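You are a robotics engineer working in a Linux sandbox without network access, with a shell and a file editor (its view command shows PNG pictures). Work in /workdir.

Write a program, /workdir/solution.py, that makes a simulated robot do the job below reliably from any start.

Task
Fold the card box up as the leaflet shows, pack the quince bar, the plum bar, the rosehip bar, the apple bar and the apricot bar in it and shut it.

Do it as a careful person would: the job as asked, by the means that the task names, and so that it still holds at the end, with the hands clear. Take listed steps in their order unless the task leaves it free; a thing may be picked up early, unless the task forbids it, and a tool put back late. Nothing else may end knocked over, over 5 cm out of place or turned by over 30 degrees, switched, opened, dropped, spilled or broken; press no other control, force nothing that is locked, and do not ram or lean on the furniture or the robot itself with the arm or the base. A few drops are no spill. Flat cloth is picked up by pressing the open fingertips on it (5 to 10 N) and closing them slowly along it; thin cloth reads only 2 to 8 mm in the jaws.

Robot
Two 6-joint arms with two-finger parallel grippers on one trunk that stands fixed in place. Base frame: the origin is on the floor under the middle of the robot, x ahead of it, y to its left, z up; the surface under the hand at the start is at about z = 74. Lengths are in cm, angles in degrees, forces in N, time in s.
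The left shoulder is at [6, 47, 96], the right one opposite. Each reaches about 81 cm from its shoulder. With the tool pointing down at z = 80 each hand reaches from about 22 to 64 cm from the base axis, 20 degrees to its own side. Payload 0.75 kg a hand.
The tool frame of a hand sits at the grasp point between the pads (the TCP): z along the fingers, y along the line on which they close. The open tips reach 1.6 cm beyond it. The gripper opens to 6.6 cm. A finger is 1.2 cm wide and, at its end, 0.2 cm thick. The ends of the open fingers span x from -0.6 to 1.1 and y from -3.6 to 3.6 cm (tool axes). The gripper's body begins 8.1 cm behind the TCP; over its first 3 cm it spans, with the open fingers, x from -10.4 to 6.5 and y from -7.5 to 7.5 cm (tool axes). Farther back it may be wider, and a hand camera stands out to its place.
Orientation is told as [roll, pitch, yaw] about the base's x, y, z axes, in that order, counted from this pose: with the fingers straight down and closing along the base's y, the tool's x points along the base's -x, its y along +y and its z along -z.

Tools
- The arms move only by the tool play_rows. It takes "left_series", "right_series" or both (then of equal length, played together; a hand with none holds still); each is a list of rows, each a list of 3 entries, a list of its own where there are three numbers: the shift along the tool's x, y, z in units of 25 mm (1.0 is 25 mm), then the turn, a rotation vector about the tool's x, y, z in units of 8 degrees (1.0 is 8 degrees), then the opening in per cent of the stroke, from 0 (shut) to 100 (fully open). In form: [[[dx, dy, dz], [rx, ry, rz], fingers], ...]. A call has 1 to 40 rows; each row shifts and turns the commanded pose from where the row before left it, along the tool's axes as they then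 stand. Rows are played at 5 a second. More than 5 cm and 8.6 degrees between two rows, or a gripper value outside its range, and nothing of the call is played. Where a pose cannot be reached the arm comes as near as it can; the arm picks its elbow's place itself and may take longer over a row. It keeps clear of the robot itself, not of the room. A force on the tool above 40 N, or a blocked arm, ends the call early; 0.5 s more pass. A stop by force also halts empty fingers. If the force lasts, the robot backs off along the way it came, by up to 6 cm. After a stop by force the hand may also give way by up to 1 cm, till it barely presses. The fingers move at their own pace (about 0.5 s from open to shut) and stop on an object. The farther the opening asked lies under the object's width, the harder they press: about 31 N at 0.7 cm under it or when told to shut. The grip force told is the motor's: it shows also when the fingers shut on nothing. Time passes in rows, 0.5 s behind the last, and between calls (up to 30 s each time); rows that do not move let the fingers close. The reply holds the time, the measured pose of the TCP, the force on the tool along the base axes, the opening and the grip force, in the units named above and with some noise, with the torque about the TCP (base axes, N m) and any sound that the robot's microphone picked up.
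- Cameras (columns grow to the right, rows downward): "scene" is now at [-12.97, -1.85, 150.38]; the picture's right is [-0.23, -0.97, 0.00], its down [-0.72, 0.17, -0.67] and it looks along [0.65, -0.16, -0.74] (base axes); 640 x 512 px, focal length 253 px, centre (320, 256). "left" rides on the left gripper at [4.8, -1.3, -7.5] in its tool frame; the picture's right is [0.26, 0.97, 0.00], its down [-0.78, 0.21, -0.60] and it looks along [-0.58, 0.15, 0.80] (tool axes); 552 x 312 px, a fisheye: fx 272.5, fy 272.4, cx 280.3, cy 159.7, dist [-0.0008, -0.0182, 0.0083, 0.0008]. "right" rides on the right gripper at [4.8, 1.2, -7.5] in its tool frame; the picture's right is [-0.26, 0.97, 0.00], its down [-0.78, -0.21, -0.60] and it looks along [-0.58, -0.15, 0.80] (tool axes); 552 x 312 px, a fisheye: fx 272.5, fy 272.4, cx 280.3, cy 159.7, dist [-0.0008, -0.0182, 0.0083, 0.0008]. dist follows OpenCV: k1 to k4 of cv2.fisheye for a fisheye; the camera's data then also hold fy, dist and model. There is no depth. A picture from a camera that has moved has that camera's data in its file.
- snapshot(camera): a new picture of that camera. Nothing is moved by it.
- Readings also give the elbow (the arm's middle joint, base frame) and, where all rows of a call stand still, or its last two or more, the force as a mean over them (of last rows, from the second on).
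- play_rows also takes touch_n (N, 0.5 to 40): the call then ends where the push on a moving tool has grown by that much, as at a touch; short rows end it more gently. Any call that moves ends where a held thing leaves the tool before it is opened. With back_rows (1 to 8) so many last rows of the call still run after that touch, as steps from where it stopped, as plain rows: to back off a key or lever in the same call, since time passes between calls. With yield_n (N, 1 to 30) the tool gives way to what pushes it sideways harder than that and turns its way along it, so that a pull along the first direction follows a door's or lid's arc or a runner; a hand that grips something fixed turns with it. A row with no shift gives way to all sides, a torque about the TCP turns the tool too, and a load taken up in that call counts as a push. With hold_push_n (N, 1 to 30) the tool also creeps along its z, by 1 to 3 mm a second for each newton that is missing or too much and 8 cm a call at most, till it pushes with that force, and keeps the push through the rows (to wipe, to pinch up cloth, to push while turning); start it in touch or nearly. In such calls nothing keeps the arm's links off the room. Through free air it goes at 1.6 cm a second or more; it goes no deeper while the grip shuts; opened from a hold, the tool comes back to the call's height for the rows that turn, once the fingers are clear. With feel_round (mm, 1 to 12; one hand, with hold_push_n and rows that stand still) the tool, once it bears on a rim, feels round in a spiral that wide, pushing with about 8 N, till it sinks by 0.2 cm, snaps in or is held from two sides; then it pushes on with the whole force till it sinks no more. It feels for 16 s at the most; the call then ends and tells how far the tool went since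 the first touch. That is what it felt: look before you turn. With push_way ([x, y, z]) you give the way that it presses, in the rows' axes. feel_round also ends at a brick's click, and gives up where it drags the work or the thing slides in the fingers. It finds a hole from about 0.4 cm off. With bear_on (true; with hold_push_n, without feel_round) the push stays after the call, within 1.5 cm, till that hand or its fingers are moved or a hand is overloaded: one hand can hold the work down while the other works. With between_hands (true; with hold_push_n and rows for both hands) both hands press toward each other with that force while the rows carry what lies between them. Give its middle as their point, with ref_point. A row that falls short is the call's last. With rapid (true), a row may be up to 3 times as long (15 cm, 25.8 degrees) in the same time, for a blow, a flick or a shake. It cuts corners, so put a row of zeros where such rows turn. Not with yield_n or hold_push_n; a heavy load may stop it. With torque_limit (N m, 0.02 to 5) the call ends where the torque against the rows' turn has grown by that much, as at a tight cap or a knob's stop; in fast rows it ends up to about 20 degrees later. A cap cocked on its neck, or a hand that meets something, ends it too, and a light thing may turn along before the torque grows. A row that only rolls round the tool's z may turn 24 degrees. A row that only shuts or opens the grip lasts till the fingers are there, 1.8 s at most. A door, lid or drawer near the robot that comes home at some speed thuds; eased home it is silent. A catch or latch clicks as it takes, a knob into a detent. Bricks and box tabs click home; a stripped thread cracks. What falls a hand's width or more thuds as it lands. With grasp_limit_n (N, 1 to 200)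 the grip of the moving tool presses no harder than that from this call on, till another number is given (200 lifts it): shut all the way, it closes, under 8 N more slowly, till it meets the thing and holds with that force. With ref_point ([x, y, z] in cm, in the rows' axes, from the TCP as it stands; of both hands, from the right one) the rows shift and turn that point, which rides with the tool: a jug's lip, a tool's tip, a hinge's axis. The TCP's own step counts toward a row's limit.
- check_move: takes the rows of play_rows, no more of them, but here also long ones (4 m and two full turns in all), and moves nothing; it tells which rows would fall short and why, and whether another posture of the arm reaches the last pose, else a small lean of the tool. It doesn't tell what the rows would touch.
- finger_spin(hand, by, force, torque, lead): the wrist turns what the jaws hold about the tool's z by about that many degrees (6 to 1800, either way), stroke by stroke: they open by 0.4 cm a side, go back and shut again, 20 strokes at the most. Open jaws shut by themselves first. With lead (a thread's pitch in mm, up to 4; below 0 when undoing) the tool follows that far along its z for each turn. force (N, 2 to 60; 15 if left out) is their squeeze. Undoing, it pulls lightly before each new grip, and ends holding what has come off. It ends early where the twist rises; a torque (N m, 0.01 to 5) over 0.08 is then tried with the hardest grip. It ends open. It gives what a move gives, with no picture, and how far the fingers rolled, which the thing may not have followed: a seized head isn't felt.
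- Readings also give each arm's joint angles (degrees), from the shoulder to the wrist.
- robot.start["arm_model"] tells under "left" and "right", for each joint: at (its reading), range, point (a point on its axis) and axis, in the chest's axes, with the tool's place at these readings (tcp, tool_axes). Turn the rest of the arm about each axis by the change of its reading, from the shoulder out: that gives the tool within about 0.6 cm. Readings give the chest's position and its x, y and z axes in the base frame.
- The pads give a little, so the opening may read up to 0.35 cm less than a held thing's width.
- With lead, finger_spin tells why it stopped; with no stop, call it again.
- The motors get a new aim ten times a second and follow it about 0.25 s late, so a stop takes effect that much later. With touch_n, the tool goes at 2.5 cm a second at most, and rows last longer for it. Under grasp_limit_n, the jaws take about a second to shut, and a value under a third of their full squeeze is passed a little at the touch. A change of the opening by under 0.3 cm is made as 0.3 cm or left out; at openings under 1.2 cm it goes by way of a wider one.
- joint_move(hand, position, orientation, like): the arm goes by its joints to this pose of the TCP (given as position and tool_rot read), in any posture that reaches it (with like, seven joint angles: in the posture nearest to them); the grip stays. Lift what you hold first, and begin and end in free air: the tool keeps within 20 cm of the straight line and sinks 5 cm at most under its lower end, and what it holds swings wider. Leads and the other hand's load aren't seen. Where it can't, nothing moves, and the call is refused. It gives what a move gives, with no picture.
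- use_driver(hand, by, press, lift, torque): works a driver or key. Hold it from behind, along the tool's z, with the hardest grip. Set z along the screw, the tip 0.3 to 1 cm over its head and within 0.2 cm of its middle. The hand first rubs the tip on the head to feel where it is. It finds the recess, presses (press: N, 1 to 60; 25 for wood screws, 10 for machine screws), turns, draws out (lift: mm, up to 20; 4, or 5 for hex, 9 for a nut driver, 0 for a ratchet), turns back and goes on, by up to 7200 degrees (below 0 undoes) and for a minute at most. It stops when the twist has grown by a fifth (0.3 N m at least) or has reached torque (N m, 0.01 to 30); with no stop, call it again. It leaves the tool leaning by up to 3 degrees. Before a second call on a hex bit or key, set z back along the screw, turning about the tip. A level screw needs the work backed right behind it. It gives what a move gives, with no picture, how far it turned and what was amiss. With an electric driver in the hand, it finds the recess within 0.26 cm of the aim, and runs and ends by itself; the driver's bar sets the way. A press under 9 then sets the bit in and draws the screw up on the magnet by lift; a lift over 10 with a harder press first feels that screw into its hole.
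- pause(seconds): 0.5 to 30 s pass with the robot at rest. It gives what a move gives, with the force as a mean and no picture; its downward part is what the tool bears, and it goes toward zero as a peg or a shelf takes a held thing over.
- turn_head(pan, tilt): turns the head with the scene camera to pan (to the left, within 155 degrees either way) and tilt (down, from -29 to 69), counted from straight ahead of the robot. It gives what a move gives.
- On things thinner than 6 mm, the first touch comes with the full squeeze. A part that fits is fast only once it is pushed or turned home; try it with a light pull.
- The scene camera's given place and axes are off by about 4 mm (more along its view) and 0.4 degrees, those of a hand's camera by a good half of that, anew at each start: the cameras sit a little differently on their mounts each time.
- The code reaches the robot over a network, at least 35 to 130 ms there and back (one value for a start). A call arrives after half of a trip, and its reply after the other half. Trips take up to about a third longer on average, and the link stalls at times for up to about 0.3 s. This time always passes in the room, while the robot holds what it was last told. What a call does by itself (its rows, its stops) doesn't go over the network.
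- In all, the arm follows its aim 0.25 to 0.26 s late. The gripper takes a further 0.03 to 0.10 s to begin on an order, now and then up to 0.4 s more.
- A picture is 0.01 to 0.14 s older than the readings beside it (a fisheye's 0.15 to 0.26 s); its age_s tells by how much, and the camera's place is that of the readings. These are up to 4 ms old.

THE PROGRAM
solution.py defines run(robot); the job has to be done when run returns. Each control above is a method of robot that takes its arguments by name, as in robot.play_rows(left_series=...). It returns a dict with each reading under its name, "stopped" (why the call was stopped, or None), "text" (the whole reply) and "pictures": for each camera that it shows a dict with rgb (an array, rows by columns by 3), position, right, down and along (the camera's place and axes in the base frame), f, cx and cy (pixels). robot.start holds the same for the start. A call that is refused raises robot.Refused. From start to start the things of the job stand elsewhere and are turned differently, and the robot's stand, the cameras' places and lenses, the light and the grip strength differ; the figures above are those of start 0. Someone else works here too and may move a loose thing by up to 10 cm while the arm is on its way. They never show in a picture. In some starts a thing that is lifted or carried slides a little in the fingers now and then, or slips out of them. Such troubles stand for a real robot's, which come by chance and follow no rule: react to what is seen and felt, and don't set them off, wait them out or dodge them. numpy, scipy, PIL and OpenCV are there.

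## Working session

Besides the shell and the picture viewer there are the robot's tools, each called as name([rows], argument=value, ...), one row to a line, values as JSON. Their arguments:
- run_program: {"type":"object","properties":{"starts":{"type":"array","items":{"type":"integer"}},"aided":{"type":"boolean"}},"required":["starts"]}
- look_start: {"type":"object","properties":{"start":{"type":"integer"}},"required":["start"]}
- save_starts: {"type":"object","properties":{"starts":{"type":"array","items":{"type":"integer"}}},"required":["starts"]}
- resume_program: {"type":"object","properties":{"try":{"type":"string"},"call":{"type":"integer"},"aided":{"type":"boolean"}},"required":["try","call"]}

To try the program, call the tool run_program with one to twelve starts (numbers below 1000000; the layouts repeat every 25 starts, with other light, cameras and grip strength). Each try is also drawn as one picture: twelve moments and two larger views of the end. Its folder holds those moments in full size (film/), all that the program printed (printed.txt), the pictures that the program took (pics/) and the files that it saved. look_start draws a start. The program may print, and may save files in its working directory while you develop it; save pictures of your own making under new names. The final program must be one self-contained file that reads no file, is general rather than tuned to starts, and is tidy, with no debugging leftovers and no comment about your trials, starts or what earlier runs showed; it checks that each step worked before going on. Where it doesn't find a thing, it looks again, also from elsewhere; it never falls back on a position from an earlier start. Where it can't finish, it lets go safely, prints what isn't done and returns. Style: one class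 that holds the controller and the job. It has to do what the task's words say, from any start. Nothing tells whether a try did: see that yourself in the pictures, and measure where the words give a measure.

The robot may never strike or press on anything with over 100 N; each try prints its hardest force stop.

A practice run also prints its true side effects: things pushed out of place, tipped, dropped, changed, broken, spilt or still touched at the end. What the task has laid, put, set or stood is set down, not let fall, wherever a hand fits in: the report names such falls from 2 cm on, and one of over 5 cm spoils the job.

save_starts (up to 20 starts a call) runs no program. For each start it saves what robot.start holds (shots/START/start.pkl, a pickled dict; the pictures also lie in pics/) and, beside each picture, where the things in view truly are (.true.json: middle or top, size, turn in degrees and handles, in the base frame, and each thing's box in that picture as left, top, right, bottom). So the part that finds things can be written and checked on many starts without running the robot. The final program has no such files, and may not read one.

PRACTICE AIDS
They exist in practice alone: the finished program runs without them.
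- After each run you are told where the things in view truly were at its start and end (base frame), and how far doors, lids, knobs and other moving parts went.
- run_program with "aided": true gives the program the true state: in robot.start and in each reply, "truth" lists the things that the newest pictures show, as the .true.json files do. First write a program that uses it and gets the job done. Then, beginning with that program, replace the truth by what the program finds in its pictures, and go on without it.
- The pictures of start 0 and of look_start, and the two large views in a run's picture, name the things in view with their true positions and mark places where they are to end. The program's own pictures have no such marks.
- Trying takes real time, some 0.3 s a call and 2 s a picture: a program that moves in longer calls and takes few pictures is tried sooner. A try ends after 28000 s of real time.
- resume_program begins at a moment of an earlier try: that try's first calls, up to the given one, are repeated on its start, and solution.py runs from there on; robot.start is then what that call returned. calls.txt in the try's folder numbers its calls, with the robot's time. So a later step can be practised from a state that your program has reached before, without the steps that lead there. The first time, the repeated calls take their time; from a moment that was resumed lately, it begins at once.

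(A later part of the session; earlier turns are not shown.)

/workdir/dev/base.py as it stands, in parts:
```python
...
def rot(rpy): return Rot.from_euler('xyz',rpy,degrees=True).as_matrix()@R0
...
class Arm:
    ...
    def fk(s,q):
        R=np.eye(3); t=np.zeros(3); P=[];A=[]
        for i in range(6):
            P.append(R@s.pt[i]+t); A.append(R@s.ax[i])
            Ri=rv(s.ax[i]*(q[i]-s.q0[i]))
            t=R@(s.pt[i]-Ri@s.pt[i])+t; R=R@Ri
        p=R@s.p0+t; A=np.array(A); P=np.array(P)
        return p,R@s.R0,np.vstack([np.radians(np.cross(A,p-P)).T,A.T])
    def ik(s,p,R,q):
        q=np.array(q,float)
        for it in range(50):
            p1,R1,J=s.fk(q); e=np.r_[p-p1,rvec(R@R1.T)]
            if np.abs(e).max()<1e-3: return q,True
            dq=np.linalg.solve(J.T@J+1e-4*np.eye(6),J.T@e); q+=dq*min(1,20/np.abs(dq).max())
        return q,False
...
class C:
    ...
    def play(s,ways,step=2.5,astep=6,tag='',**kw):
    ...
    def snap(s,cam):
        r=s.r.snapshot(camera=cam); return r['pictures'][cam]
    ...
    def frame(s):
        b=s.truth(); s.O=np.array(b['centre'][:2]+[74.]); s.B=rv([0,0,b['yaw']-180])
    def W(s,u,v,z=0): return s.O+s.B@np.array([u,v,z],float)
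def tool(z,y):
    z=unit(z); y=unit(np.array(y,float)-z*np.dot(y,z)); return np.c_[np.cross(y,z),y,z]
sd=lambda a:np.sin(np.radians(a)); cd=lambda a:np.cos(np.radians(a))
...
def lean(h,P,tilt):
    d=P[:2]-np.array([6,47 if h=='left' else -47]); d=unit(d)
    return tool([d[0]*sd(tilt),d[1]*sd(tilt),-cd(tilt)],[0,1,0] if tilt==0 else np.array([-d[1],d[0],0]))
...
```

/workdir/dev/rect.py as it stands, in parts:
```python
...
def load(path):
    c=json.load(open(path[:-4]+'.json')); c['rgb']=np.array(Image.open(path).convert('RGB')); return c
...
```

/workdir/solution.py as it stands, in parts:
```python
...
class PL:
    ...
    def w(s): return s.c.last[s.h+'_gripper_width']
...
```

View /tmp/a.png

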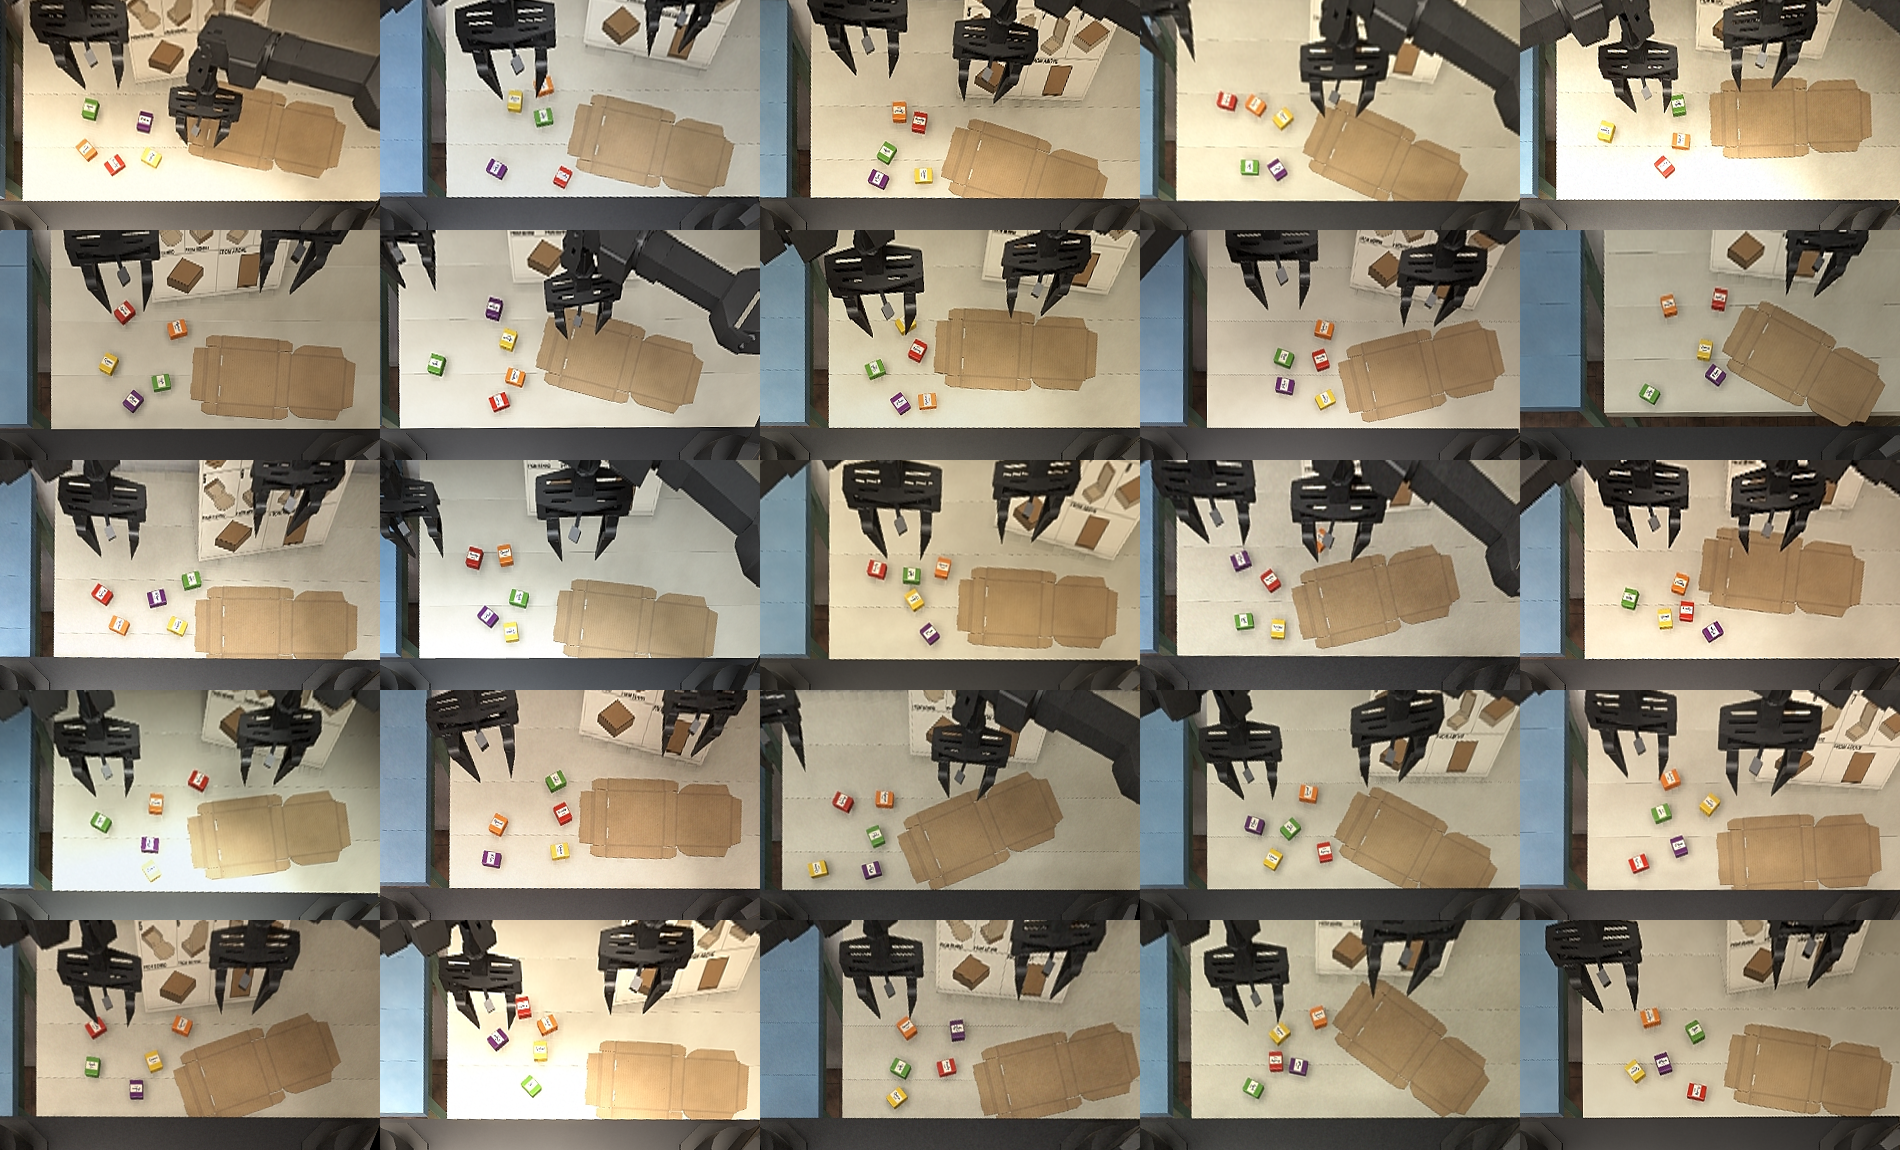

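```bash
cd /workdir; ls; cat dev/base.py; cat dev/rect.py
```

```text
dev
pics
runs
shots
solution.py
start0
import numpy as np, time, os, pickle
from scipy.spatial.transform import Rotation as Rot
np.set_printoptions(precision=2,suppress=True,linewidth=200)
R0=np.diag([-1.,1,-1])
def rot(rpy): return Rot.from_euler('xyz',rpy,degrees=True).as_matrix()@R0
def rpy_of(R): return Rot.from_matrix(R@R0).as_euler('xyz',degrees=True)
def rv(v): return Rot.from_rotvec(np.radians(v)).as_matrix()
def rvec(R): return np.degrees(Rot.from_matrix(R).as_rotvec())
def unit(v): v=np.asarray(v,float); return v/np.linalg.norm(v)
class Log:
    def __init__(s,robot):
        s._r=robot; s.start=robot.start; s.Refused=robot.Refused; s.log=[('start',{}, {k:v for k,v in robot.start.items() if k!='pictures'})]
    def __getattr__(s,name):
        f=getattr(s._r,name)
        def g(**kw):
            r=f(**kw)
            s.log.append((name,kw,{k:v for k,v in r.items() if k!='pictures'}))
            return r
        return g
    def save(s): pickle.dump(s.log,open('log.pkl','wb'))
def run(robot):
    robot=Log(robot)
    try: main(robot)
    finally: robot.save()
class Arm:
    J=[0,1,3,4,5,6]
    def __init__(s,m,chest):
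        s.q0=np.array(m['at'])[s.J]; s.pt=np.array(m['point'])[s.J]+chest
        s.ax=np.array([unit(m['axis'][j]) for j in s.J]); s.lim=np.array(m['range'])[s.J]
        s.p0=np.array(m['tcp'])+chest; s.R0=Rot.from_matrix(np.array(m['tool_axes']).T).as_matrix()
    def fk(s,q):
        R=np.eye(3); t=np.zeros(3); P=[];A=[]
        for i in range(6):
            P.append(R@s.pt[i]+t); A.append(R@s.ax[i])
            Ri=rv(s.ax[i]*(q[i]-s.q0[i]))
            t=R@(s.pt[i]-Ri@s.pt[i])+t; R=R@Ri
        p=R@s.p0+t; A=np.array(A); P=np.array(P)
        return p,R@s.R0,np.vstack([np.radians(np.cross(A,p-P)).T,A.T])
    def ik(s,p,R,q):
        q=np.array(q,float)
        for it in range(50):
            p1,R1,J=s.fk(q); e=np.r_[p-p1,rvec(R@R1.T)]
            if np.abs(e).max()<1e-3: return q,True
            dq=np.linalg.solve(J.T@J+1e-4*np.eye(6),J.T@e); q+=dq*min(1,20/np.abs(dq).max())
        return q,False
UP=np.array([0,0,1.])
SHORT={'card box right front ear':'RF','card box right side':'R','card box front wall':'F','card box wall top':'T','card box inner wall':'I','card box right back ear':'RB','card box back wall':'B','card box left front ear':'LF','card box left side':'L','card box left back ear':'LB','card box right lid wing':'RW','card box left lid wing':'LW','card box lid':'Lid','card box lid flap':'Fl'}
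def tstr(r):
    t={x['name']:x for x in r.get('truth') or []}
    o=''
    if 'card box' in t: b=t['card box']; o='box %s y%.0f t%s '%(b['centre'],(b['yaw']%360-180),b['tilt'])
    return o+' '.join('%s=%.0f'%(v,t[k]['now']) for k,v in SHORT.items() if k in t and abs(t[k]['now'])>0.6)
class Hand:
    DRAG=np.array([0.28,0.65,0.65,0.15,0.2,0.28]); BIAS=np.array([0,0.2,0.1,0,0,0])
    def __init__(s,name,st):
        s.name=name; s.arm=Arm(st['arm_model'][name],np.array([0,0,96.]))
        s.q=s.arm.q0.copy(); s.way=np.zeros(6); s.g=100.
        s.p,s.R=s.arm.fk(s.q)[:2]; s.cp,s.cR=s.p,s.R
    def dense(s,way,step,astep):
        p0,Ra,g0=s.p,s.R,s.g; out=[]
        for p,R,g in way:
            p=np.array(p,float); r=rvec(Ra.T@R)
            n=int(max(np.linalg.norm(p-p0)/step,np.linalg.norm(r)/astep)-1e-6)+1
            for i in range(1,n+1): out.append((p0+(p-p0)*i/n,Ra@rv(r*i/n),g0+(g-g0)*i/n))
            p0,Ra,g0=p,R,g
        return out
    def rows(s,poses):
        out=[]
        for p,R,g in poses:
            q,ok=s.arm.ik(p,R,s.q)
            if not ok or np.any(q<s.arm.lim[:,0]) or np.any(q>s.arm.lim[:,1]): raise RuntimeError('unreachable %s %s %s'%(s.name,p,q))
            s.way=np.clip(s.way+(q-s.q)/0.06,-1,1)
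            cp,cR,_=s.arm.fk(q+s.way*s.DRAG-s.BIAS)
            out.append([list(s.cR.T@(cp-s.cp)/2.5),list(rvec(s.cR.T@cR)/8),float(np.clip(g,0,100))])
            s.q,s.p,s.R,s.g,s.cp,s.cR=q,p,R,g,cp,cR
        return out
class C:
    def __init__(s,robot):
        s.r=robot; s.last=robot.start
        s.h={h:Hand(h,robot.start) for h in('left','right')}
    def meas(s,h): return np.array(s.last[h+'_position']),rot(s.last[h+'_tool_rot'])
    def play(s,ways,step=2.5,astep=6,tag='',**kw):
        ds={h:s.h[h].dense(w,step,astep) for h,w in ways.items()}
        n=max(len(d) for d in ds.values())
        rows={h:s.h[h].rows(d+[d[-1]]*(n-len(d))) for h,d in ds.items()}
        for i in range(0,n,40):
            r=s.r.play_rows(**{h+'_series':rows[h][i:i+40] for h in rows},**kw); s.last=r
            if r['stopped']: break
        o=''
        for h in ways:
            p,R=s.meas(h); H=s.h[h]
            o+=' %s e%s F%s'%(h[0],np.round(p-H.p,1),np.round(r[h+'_ft_force']).astype(int))
            if r['stopped']: H.p=H.cp=p; H.R=H.cR=R; H.q=H.arm.ik(p,R,H.q)[0]
            elif h+' hand out of reach' in r['text']:
                s.short=getattr(s,'short',0)+1; assert s.short<4,r['text'][-300:]
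                H.p,H.R=p,R; H.q=H.arm.ik(p,R,H.q)[0]; H.cp,H.cR,_=H.arm.fk(H.q+H.way*H.DRAG-H.BIAS)
        ex=[l for l in r['text'].split('\n') if l and not l.startswith(('left_','chest','head','right_','clock','stops so far')) and 'joints allow' not in l]
        if tag is not None or ex: print(len(s.r.log)-1,tag,o,tstr(r),*ex)
        return r
    def go(s,h,p=None,R=None,g=None,**kw):
        H=s.h[h]
        return s.play({h:[(H.p if p is None else p,H.R if R is None else R,H.g if g is None else g)]},**kw)
    def snap(s,cam):
        r=s.r.snapshot(camera=cam); return r['pictures'][cam]
    def truth(s,name='card box'):
        return [x for x in s.last['truth'] if x['name']==name][0]
    def frame(s):
        b=s.truth(); s.O=np.array(b['centre'][:2]+[74.]); s.B=rv([0,0,b['yaw']-180])
    def W(s,u,v,z=0): return s.O+s.B@np.array([u,v,z],float)
def tool(z,y):
    z=unit(z); y=unit(np.array(y,float)-z*np.dot(y,z)); return np.c_[np.cross(y,z),y,z]
sd=lambda a:np.sin(np.radians(a)); cd=lambda a:np.cos(np.radians(a))
def probe(c,h,lag=0.45,dz=0.3,most=4):
    if DRY: most=1
    H=c.h[h]; c.go(h,H.p-[0,0,0.3],tag=None); e0=c.meas(h)[0][2]-H.p[2]
    for i in range(int(most/dz)):
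        c.go(h,H.p-[0,0,dz],tag=None)
        if c.meas(h)[0][2]-H.p[2]-e0>lag: break
    return c.meas(h)[0][2]-e0
DRY=os.getcwd()=='/tmp/dry'
def lean(h,P,tilt):
    d=P[:2]-np.array([6,47 if h=='left' else -47]); d=unit(d)
    return tool([d[0]*sd(tilt),d[1]*sd(tilt),-cd(tilt)],[0,1,0] if tilt==0 else np.array([-d[1],d[0],0]))
def drag2(c,O,yaw,a=(0,12),b=(0,-18)):
    c.frame(); O0=c.O.copy(); y0=rvec(c.B)[2]; zs={}; Rs={}
    for h,pt,t in (('left',a,30),('right',b,0)):
        P=c.W(*pt); R=Rs[h]=lean(h,P,t)
        c.go(h,P+[0,0,8]-1.6*R[:,2],R,0,tag=None); c.go(h,P+[0,0,2]-1.6*R[:,2],tag=None); probe(c,h,0.7); zs[h]=c.h[h].p[2]
    ways={'left':[],'right':[]}
    for t in np.linspace(0,1,21)[1:]:
        c.O=O0+(np.array(O)-O0)*t; c.B=rv([0,0,y0+(yaw-y0)*t])
        for h,pt in (('left',a),('right',b)):
            p=c.W(*pt)-1.6*Rs[h][:,2]; p[2]=zs[h]; ways[h].append((p,Rs[h],0))
    c.play(ways,step=3,tag='drag')
    c.play({h:[(c.h[h].p+[0,0,6],Rs[h],0)] for h in ways},tag='up')
    DRY or c.frame()
import numpy as np, json, cv2
from PIL import Image
def load(path):
    c=json.load(open(path[:-4]+'.json')); c['rgb']=np.array(Image.open(path).convert('RGB')); return c
def project(c,P):
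    M=np.array([c['right'],c['down'],c['along']])
    q=(np.asarray(P,float)-np.array(c['position']))@M.T
    if 'dist' in c:
        r=np.hypot(q[...,0],q[...,1]); th=np.arctan2(r,q[...,2]); k=c['dist']
        td=th*(1+k[0]*th**2+k[1]*th**4+k[2]*th**6+k[3]*th**8)
        s=td/np.maximum(r,1e-9)
        return np.stack([c['cx']+c['f']*s*q[...,0],c['cy']+c['fy']*s*q[...,1]],-1)
    z=np.where(q[...,2]>1e-3,q[...,2],1e-3)
    return np.stack([c['cx']+c['f']*q[...,0]/z,c['cy']+c['f']*q[...,1]/z],-1)
def rect(c,o,u,v,w,h,s):
    "o top-left corner, u to right, v down; w,h cm; s px/cm"
    X,Y=np.meshgrid(np.arange(int(w*s))/s,np.arange(int(h*s))/s)
    P=np.array(o)+X[...,None]*np.array(u)+Y[...,None]*np.array(v)
    px=project(c,P).astype(np.float32)
    return cv2.remap(c['rgb'],px[...,0]-0.5,px[...,1]-0.5,cv2.INTER_CUBIC)
```

View /workdir/start0/pics/000_scene.png

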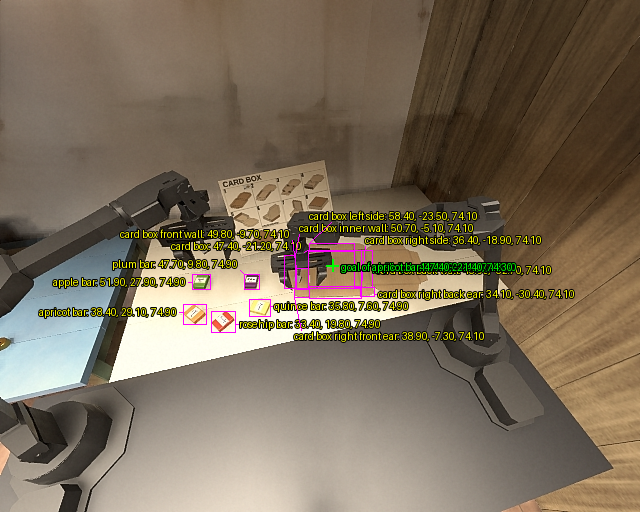

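```bash
cd /workdir; ls start0/pics pics runs dev shots/0 shots/0/pics; cat shots/0/pics/000_scene.true.json | head -c 6000; cat dev/dry.py; cat dev/pl.py; cat dev/e8.py
```

```text
dev:
ang.py
base.py
dry.py
e1.py
e2.py
e3.py
e4.py
e5.py
e6.py
e7.py
e8.py
fitk.py
kin0.py
lag.py
lib0.py
lib1.py
pl.py
rect.py
sheet.py

pics:

runs:
003_start0
004_start0
005_start13
006_start13
006_start17
007_start13
008_start13
009_start13
010_start6
011_start6
012_start6
013_start6
014_start6
015_start13
016_start13
017_start17
018_start17
019_start6
020_start6
021_start6
022_start6
023_start6
024_start6
025_start6
026_start6
027_start6
028_start6
029_start6
030_start0
031_start0
032_start0

shots/0:
pics
start.pkl

shots/0/pics:
000_left.json
000_left.png
000_left.true.json
000_right.json
000_right.png
000_right.true.json
000_scene.json
000_scene.png
000_scene.true.json

start0/pics:
000_left.json
000_left.png
000_right.json
000_right.png
000_scene.json
000_scene.png
{"time_s": 0.0, "things": [{"name": "card box", "centre": [47.4, -21.2, 74.1], "size": [18.3, 19.3, 0.3], "yaw": 168.0, "tilt": 0, "foot_top_z": [74.0, 74.3], "box": [308, 250, 361, 288]}, {"name": "quince bar", "centre": [35.8, 7.6, 74.9], "size": [4.4, 5.8, 1.8], "yaw": 151.0, "tilt": 0, "foot_top_z": [74.0, 75.8], "box": [249, 299, 270, 316]}, {"name": "card box inside", "top": [47.4, -21.4, 74.3], "size": [15.6, 15.6], "yaw": 168.0}, {"name": "plum bar", "centre": [47.7, 9.8, 74.9], "size": [4.4, 5.8, 1.8], "yaw": -104.0, "tilt": 0, "foot_top_z": [74.0, 75.8], "box": [244, 274, 259, 289]}, {"name": "rosehip bar", "centre": [33.4, 19.8, 74.9], "size": [4.4, 5.8, 1.8], "yaw": -144.0, "tilt": 0, "foot_top_z": [74.0, 75.8], "box": [211, 311, 235, 332]}, {"name": "apple bar", "centre": [51.9, 27.9, 74.9], "size": [4.4, 5.8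, 1.8], "yaw": -105.0, "tilt": 0, "foot_top_z": [74.0, 75.8], "box": [192, 274, 210, 289]}, {"name": "apricot bar", "centre": [38.4, 29.1, 74.9], "size": [4.4, 5.8, 1.8], "yaw": 132.0, "tilt": 0, "foot_top_z": [74.0, 75.8], "box": [183, 304, 206, 324]}, {"name": "card box right front ear", "centre": [38.9, -7.3, 74.1], "handles": [[39.7, -5.5, 74.1]], "moves": "turns", "axis": [0.98, -0.2, 0.0], "pivot": [38.3, -9.8, 74.1], "now": 0.0, "shut_open": [90.0, 0.0], "box": [294, 288, 309, 297]}, {"name": "card box right side", "centre": [36.4, -18.9, 74.1], "moves": "turns", "axis": [0.2, 0.98, 0.0], "pivot": [38.4, -19.4, 74.1], "now": 0.0, "shut_open": [90.0, 0.0], "box": [309, 286, 361, 298]}, {"name": "card box front wall", "centre": [49.8, -9.7, 74.1], "moves": "turns", "axis": [0.98, -0.2, 0.0], "pivot": [49.4, -11.8, 74.1], "now": -0.0, "shut_open": [90.0, 0.0], "box": [296, 268, 308, 289]}, {"name": "card box wall top", "centre": [50.3, -7.4, 74.1], "moves": "turns", "axis": [0.98, -0.2, 0.0], "pivot": [50.2, -7.7, 74.1], "now": 0.0, "shut_open": [90.0, 0.0]}, {"name": "card box inner wall", "centre": [50.7, -5.1, 74.1], "handles": [[51.0, -3.9, 74.1]], "moves": "turns", "axis": [0.98, -0.2, 0.0], "pivot": [50.3, -7.1, 74.1], "now": 0.0, "shut_open": [90.0, 0.0], "box": [284, 255, 295, 288]}, {"name": "card box right back ear", "centre": [34.1, -30.4, 74.1], "handles": [[34.1, -32.1, 74.1]], "moves": "turns", "axis": [-0.98, 0.2, 0.0], "pivot": [34.5, -28.1, 74.1], "now": 0.0, "shut_open": [90.0, 0.0], "box": [360, 287, 374, 296]}, {"name": "card box back wall", "centre": [45.0, -32.7, 74.1], "moves": "turns", "axis": [-0.98, 0.2, 0.0], "pivot": [45.4, -30.7, 74.1], "now": -0.0, "shut_open": [90.0, 0.0], "box": [354, 250, 372, 287]}, {"name": "card box left front ear",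 "centre": [60.8, -11.9, 74.1], "handles": [[60.3, -9.8, 74.1]], "moves": "turns", "axis": [0.98, -0.2, 0.0], "pivot": [60.3, -14.4, 74.1], "now": 0.0, "shut_open": [90.0, 0.0]}, {"name": "card box left side", "centre": [58.4, -23.5, 74.1], "moves": "turns", "axis": [-0.2, -0.98, 0.0], "pivot": [56.4, -23.1, 74.1], "now": 0.0, "shut_open": [90.0, 0.0], "box": [309, 243, 354, 251]}]}"""Dry run of solution.py with an ideal robot and a frozen truth: catches reach errors and typos."""
import sys,pickle,json,runpy,os,io,contextlib,traceback,numpy as np
from scipy.spatial.transform import Rotation as Rot
R0=np.diag([-1.,1,-1])
class Fake:
    class Refused(Exception): pass
    def __init__(s,n):
        s.start=pickle.load(open(f'/workdir/shots/{n}/start.pkl','rb'))
        t={}
        for c in ('scene','left','right'):
            for x in json.load(open(f'/workdir/shots/{n}/pics/000_{c}.true.json'))['things']: t[x['name']]=x
        for k in ('card box lid flap','card box lid','card box left lid wing','card box right lid wing','card box left back ear','card box right back ear','card box left front ear','card box left side'): t.setdefault(k,{'name':k,'now':0})
        s.start['truth']=list(t.values()); s.st={k:v for k,v in s.start.items() if k!='pictures'}; s.n=0
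    def play_rows(s,**kw):
        for h in('left','right'):
            p=np.array(s.st[h+'_position']);R=Rot.from_euler('xyz',s.st[h+'_tool_rot'],degrees=True).as_matrix()@R0
            assert len(kw.get(h+'_series',[]))<=40
            for r in kw.get(h+'_series',[]):
                assert np.linalg.norm(r[0])<=2 and np.linalg.norm(r[1])<=8.6/8+1e-6,r
                p=p+R@np.array(r[0])*2.5; R=R@Rot.from_rotvec(np.radians(np.array(r[1])*8)).as_matrix()
            s.st[h+'_position']=list(p); s.st[h+'_tool_rot']=list(Rot.from_matrix(R@R0).as_euler('xyz',degrees=True))
        return dict(s.st)
    def pause(s,**k): return dict(s.st)
    def turn_head(s,**k): return dict(s.st)
    def snapshot(s,camera): return dict(s.st,pictures=s.start['pictures'])
os.makedirs('/tmp/dry',exist_ok=True); os.chdir('/tmp/dry')
b=io.StringIO()
try:
    with contextlib.redirect_stdout(b): runpy.run_path('/workdir/solution.py')['run'](Fake(int(sys.argv[1])))
    print('dry ok',len(b.getvalue().split('\n')),'lines')
except Exception:
    print(b.getvalue()[-200:]); t=traceback.format_exc().split('\n'); print('\n'.join(l for l in t if 'in main' in l or 'Error:' in l))
tB=lambda w:np.array([0.25,w/2+.1,1.6]); tA=lambda w:np.array([0.25,-w/2-.1,1.6])
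class PL:
    def __init__(s,c,h,E,d,name,flip=1):
        s.c=c; s.h=h; s.H=c.h[h]; s.E=c.W(*E); s.d=c.B@np.array([d[0],d[1],0.]); s.name=name; s.flip=flip
    def Rf(s,th): return tool(s.d*sd(th)-UP*cd(th),-s.d*s.flip)
    def tB(s,w): return tB(w)*[1,s.flip,1]
    def tA(s,w): return tA(w)*[1,s.flip,1]
    def P(s,a,z): return s.E+s.d*a+UP*z
    def w(s): return s.c.last[s.h+'_gripper_width']
    def f(s): return s.c.last[s.h+'_finger_force']
    def ang(s): return s.c.truth(s.name)['now']
    def tips(s):
        p,Rm=s.c.meas(s.h); w=s.w(); a=p+Rm@s.tA(w)-s.E; b=p+Rm@s.tB(w)-s.E
        return np.array([a@s.d,a[2]]),np.array([b@s.d,b[2]])
    def st(s,tag):
        a,b=s.tips(); c=s.c; print(len(c.r.log)-1,tag,'A %.2f %.2f B %.2f %.2f w%.2f f%.0f'%(*a,*b,s.w(),s.f()),'Fz%.0f'%c.last[s.h+'_ft_force'][2],tstr(c.last))
    def goB(s,a,z,th,**k):
        R=s.Rf(th); s.c.go(s.h,s.P(a,z)-R@s.tB(6.6),R,100,tag=None,**k)
    def seat(s,D=1.4,out=1.4):
        c=s.c; s.goB(-out,5,6); c.snap(s.h); s.goB(-out,1.5,6,step=1)
        z=probe(c,s.h,0.5,0.3)+(s.Rf(6)@s.tB(6.6))[2]-74
        s.goB(0.9,z-0.5,6,step=0.4); s.st('slide'); a=s.tips()[1][0]+0.3; th=5
        s.goB(a,z-D,th,step=0.4)
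        for i in range(20):
            a0,b0=s.tips(); th-=0.5; s.goB(a,z-D,th); a1,b1=s.tips()
            if b1[1]-b0[1]>0.02 and b1[1]-b0[1]>a0[1]-a1[1]: break
        s.th=th; s.st('lv %.1f'%th)
    def lift(s,ths,f0=9,f1=8):
        c=s.c; h=s.h; H=s.H; g=100
        for i in range(5):
            g-=5; c.go(h,g=g,tag=None)
            if s.f()>f0: break
        s.st('close'); s.PA=H.p+H.R@s.tA(s.w())
        for th in ths:
            R=s.Rf(s.th-th)
            if s.f()<f1: g-=5
            c.go(h,s.PA-R@s.tA(s.w()),R,g,tag=None); s.st('roll%d'%th)
            if th>4 and s.ang()<2 and not DRY: return False
        return True
def main(robot):
    c=C(robot); h='right'; H=c.h[h]
    c.go('left',[32,25,100],tag=None); c.frame()
    p=PL(c,h,(-10.6,14.4),(0,-1),'card box right front ear'); s=p
    s.goB(-1.4,5,6); c.snap(h); s.goB(-1.4,1.2,6,step=1); s.st('above')
    def still(n,N): c.play({h:[(H.p,H.R,H.g)]*n},tag=None,hold_push_n=N); s.st('hold%d'%N)
    still(8,3); still(5,3)
    s.goB(0.3,1.2,6,step=0.3,hold_push_n=3); s.st('slide')
    N=15; still(8,N); th=6
    for i in range(20):
        a0,b0=s.tips(); th-=0.5; s.goB(0.3,1.2,th,hold_push_n=N); a1,b1=s.tips()
        if b1[1]-b0[1]>0.02 and b1[1]-b0[1]>a0[1]-a1[1]: break
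    s.st('lv %.1f'%th); s.th=th; g=100
    for i in range(5):
        g-=5; c.go(h,g=g,tag=None,hold_push_n=N); s.st('close')
        if s.f()>9: break
    s.PA=H.p+H.R@s.tA(s.w())
    for th in (3,6,9,12,15,18,21,24):
        R=s.Rf(s.th-th)
        if s.f()<5: g-=5
        c.go(h,s.PA-R@s.tA(s.w()),R,g,tag=None,hold_push_n=N); s.st('roll%d'%th)
        if th>4 and s.ang()<2 and not DRY: return
    c.snap(h); g=H.g; R=H.R
    def test():
        a=p.ang(); g0=H.g; p0=H.p; c.go(h,p.PA-R@p.tA(min(6.6,g0*.066+2.6)),R,min(100,g0+40),tag=None); b=p.ang(); robot.pause(seconds=2); c.go(h,tag=None)
        print('max %.1f rest %.1f later %.1f'%(a,b,p.ang())); c.go(h,p0,R,g0,tag=None)
    for i in range(8):
        g=max(0,g-10); c.go(h,p.PA-R@p.tA(max(0,p.w()-0.6)),R,g,tag=None); p.st('shut')
        if i%2==0: test()
    c.snap(h)
    c.go(h,g=50,tag=None); p.st('open'); c.go(h,H.p+[0,0,12],tag=None); p.st('up'); print(tstr(robot.pause(seconds=30))); c.snap(h)
```

```bash
cd /workdir; cat dev/sheet.py; for d in runs/003_start0 runs/004_start0 runs/005_start13 runs/006_start13 runs/032_start0; do echo $d; ls $d/pics | grep png | tr '\n' ' '; echo; done; cat shots/0/pics/000_left.json; python3 - <<'E'
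import pickle
s=pickle.load(open('/workdir/shots/0/start.pkl','rb'))
print(s.keys()); print({k:(v if k!='rgb' else v.shape) for k,v in s['pictures']['left'].items()}); print(s['arm_model']['right'])
E
nproc; free -g; python3 -c "import cv2,scipy,numpy;print(cv2.__version__,scipy.__version__,numpy.__version__)"
```

```text
import sys,glob,os
from PIL import Image,ImageDraw
run=sys.argv[1]; pat=sys.argv[2] if len(sys.argv)>2 else ''
fs=sorted(glob.glob(f'/workdir/runs/{run}*/pics/*{pat}*.png'))
fs=[f for f in fs if not os.path.basename(f).startswith('000')]
if len(sys.argv)>3: fs=eval('fs['+sys.argv[3]+']') if ':' in sys.argv[3] else [fs[i] for i in eval('['+sys.argv[3]+']')]
nc=3 if len(fs)>4 else 2
W=Image.new('RGB',(552*nc,312*((len(fs)+nc-1)//nc)))
for i,f in enumerate(fs):
    im=Image.open(f).convert('RGB')
    if 'scene' in f: im=im.crop((180,120,180+345,120+195)).resize((552,312),Image.LANCZOS)
    else: im=im.rotate(180)
    ImageDraw.Draw(im).text((250,2),os.path.basename(f),fill=(0,255,0))
    W.paste(im,((i%nc)*552,(i//nc)*312))
W.save('/tmp/a.png'); print(len(fs))
runs/003_start0
000_left.png 000_right.png 000_scene.png 002_right.png 004_right.png 007_right.png 009_right.png 012_right.png 014_right.png 017_right.png 018_scene.png 
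runs/004_start0
000_left.png 000_right.png 000_scene.png 006_right.png 009_right.png 013_right.png 016_right.png 020_right.png 023_right.png 028_right.png 032_right.png 035_right.png 039_right.png 042_right.png 046_right.png 
runs/005_start13
000_left.png 000_right.png 000_scene.png 056_right.png 064_scene.png 
runs/006_start13
000_left.png 000_right.png 000_scene.png 005_right.png 008_right.png 012_right.png 016_right.png 019_right.png 023_right.png 026_right.png 030_right.png 033_right.png 037_right.png 040_right.png 044_right.png 048_right.png 051_right.png 055_right.png 059_right.png 064_left.png 067_left.png 071_left.png 074_left.png 078_left.png 081_left.png 085_left.png 089_left.png 092_left.png 096_left.png 099_left.png 103_left.png 106_left.png 110_left.png 113_left.png 117_left.png 119_scene.png 
runs/032_start0
000_left.png 000_right.png 000_scene.png 003_right.png 025_right.png 056_right.png 061_right.png 
{"position": [27.75, 12.93, 112.85], "right": [-0.2517, 0.9676, 0.0193], "down": [0.7842, 0.1922, 0.5899], "along": [0.5671, 0.1637, -0.8072], "f": 272.5, "cx": 280.3, "cy": 159.7, "fy": 272.4, "dist": [-0.0008, -0.0182, 0.0083, 0.0008], "model": "fisheye", "age_s": 0.25}dict_keys(['stopped', 'text', 'clock', 'left_position', 'left_tool_rot', 'left_ft_force', 'left_ft_torque', 'left_gripper_width', 'left_finger_force', 'left_joint angles', 'left_elbow', 'right_position', 'right_tool_rot', 'right_ft_force', 'right_ft_torque', 'right_gripper_width', 'right_finger_force', 'right_joint angles', 'right_elbow', 'chest position', 'chest axes', 'head pan, tilt', 'pictures', 'arm_model'])
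{'position': array([ 27.75,  12.93, 112.85]), 'right': array([-0.2517,  0.9676,  0.0193]), 'down': array([0.7842, 0.1922, 0.5899]), 'along': array([ 0.5671,  0.1637, -0.8072]), 'f': 272.5, 'cx': 280.3, 'cy': 159.7, 'fy': 272.4, 'dist': array([-0.0008, -0.0182,  0.0083,  0.0008]), 'model': 'fisheye', 'age_s': 0.25, 'rgb': (312, 552, 3)}
{'at': [61.42, 23.11, 0.0, 80.17, 0.06, 78.07, 61.01], 'range': [[-175.0, 175.0], [-104.0, 70.0], [0.0, 0.0], [2.0, 178.0], [-175.0, 175.0], [-105.0, 126.0], [-175.0, 175.0]], 'point': [[6.0, -47.0, -4.8], [6.0, -47.0, 0.0], [6.0, -47.0, 0.0], [14.25, -31.85, 25.26], [23.56, -14.76, 20.66], [28.22, -6.21, 18.36], [28.09, -6.42, 7.89]], 'axis': [[0.0, 0.0, 1.0], [-0.8782, 0.4783, 0.0], [0.0, 0.0, 0.0], [-0.8782, 0.4783, 0.0], [0.4656, 0.8547, -0.2297], [-0.8781, 0.4786, 0.001], [-0.0122, -0.0202, -0.9997]], 'slides': [False, False, False, False, False, False, False], 'tcp': [27.98, -6.61, -1.61], 'tool_axes': [[-0.9999, -0.006, 0.0115], [-0.0062, 0.9998, -0.0201], [-0.0114, -0.0202, -0.9997]]}
2
               total        used        free      shared  buff/cache   available
Mem:               3           0           3           0           0           3
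Swap:              0           0           0
4.12.0 1.16.1 2.3.5
```

```bash
cd /workdir; cat > dev/e9.py <<'E'
def okq(H,q):
    wrist=H.arm.fk(q); p,R=wrist[:2]; w=p-20*R[:,2]; sh=np.array([6,47 if H.name=='left' else -47,96.])
    return np.linalg.norm(w-sh)<56 and np.all(q>H.arm.lim[:,0]+5) and np.all(q<H.arm.lim[:,1]-5) and p[0]>27 and w[0]>24 and w[0]<62
def jpath(H,q1):
    n=int(np.abs(q1-H.q).max()/4)+1
    return [H.arm.fk(H.q+(q1-H.q)*i/n)[:2]+(100,) for i in range(1,n+1)]
def main(robot):
    c=C(robot); c.frame(); rng=np.random.default_rng(int(c.O[0]*10))
    park={'left':[30,36,104],'right':[30,-50,104]}
    c.play({h:[(park[h],lean(h,np.array(park[h]),0) if 0 else rot([0,0,-30 if h=='left' else 0]),100)] for h in park},tag='park')
    c.snap('scene')
    for h in('right','left'):
        H=c.h[h]; n=0; q0=H.q.copy(); tries=0
        while n<22 and tries<20000:
            tries+=1
            T=c.W(rng.uniform(-9,9),rng.uniform(-20,14)); az=rng.uniform(-180,180); tilt=rng.uniform(0,50); 
            z=np.array([sd(tilt)*cd(az),sd(tilt)*sd(az),-cd(tilt)]); a=rng.uniform(-180,180)
            R=tool(z,[cd(a),sd(a),0]); al=R@np.array([-.58,0,.8])
            if al[2]>-0.55: continue
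            p=T-al*rng.uniform(17,32)-R@np.array([4.8,0,-7.5])
            if p[2]<81: continue
            q,ok=H.arm.ik(p,R,H.q)
            if not ok or not okq(H,q) or abs(q[4])<12: continue
            path=jpath(H,q)
            if min(x[0][2] for x in path)<80.5 or min(x[0][0] for x in path)<26 or max(x[0][0] for x in path)>56 or len(path)>45: continue
            if h=='left' and min(x[0][1] for x in path)<-25: continue
            qq=H.q.copy(); good=True
            for x in path:
                qq,ok=H.arm.ik(x[0],x[1],qq); good&=ok and abs(qq[4])>8
            if not good or np.abs(qq-q).max()>1: continue
            c.play({h:path+[path[-1]]*2},step=4.5,astep=8,tag=None); c.snap(h); n+=1
        print(h,n,tries)
        c.play({h:jpath(H,q0)},step=4.5,astep=8,tag='back')
    c.snap('scene')
E
cat dev/base.py dev/e9.py > solution.py; python3 dev/dry.py 13
```

```text
dry ok 6 lines
```

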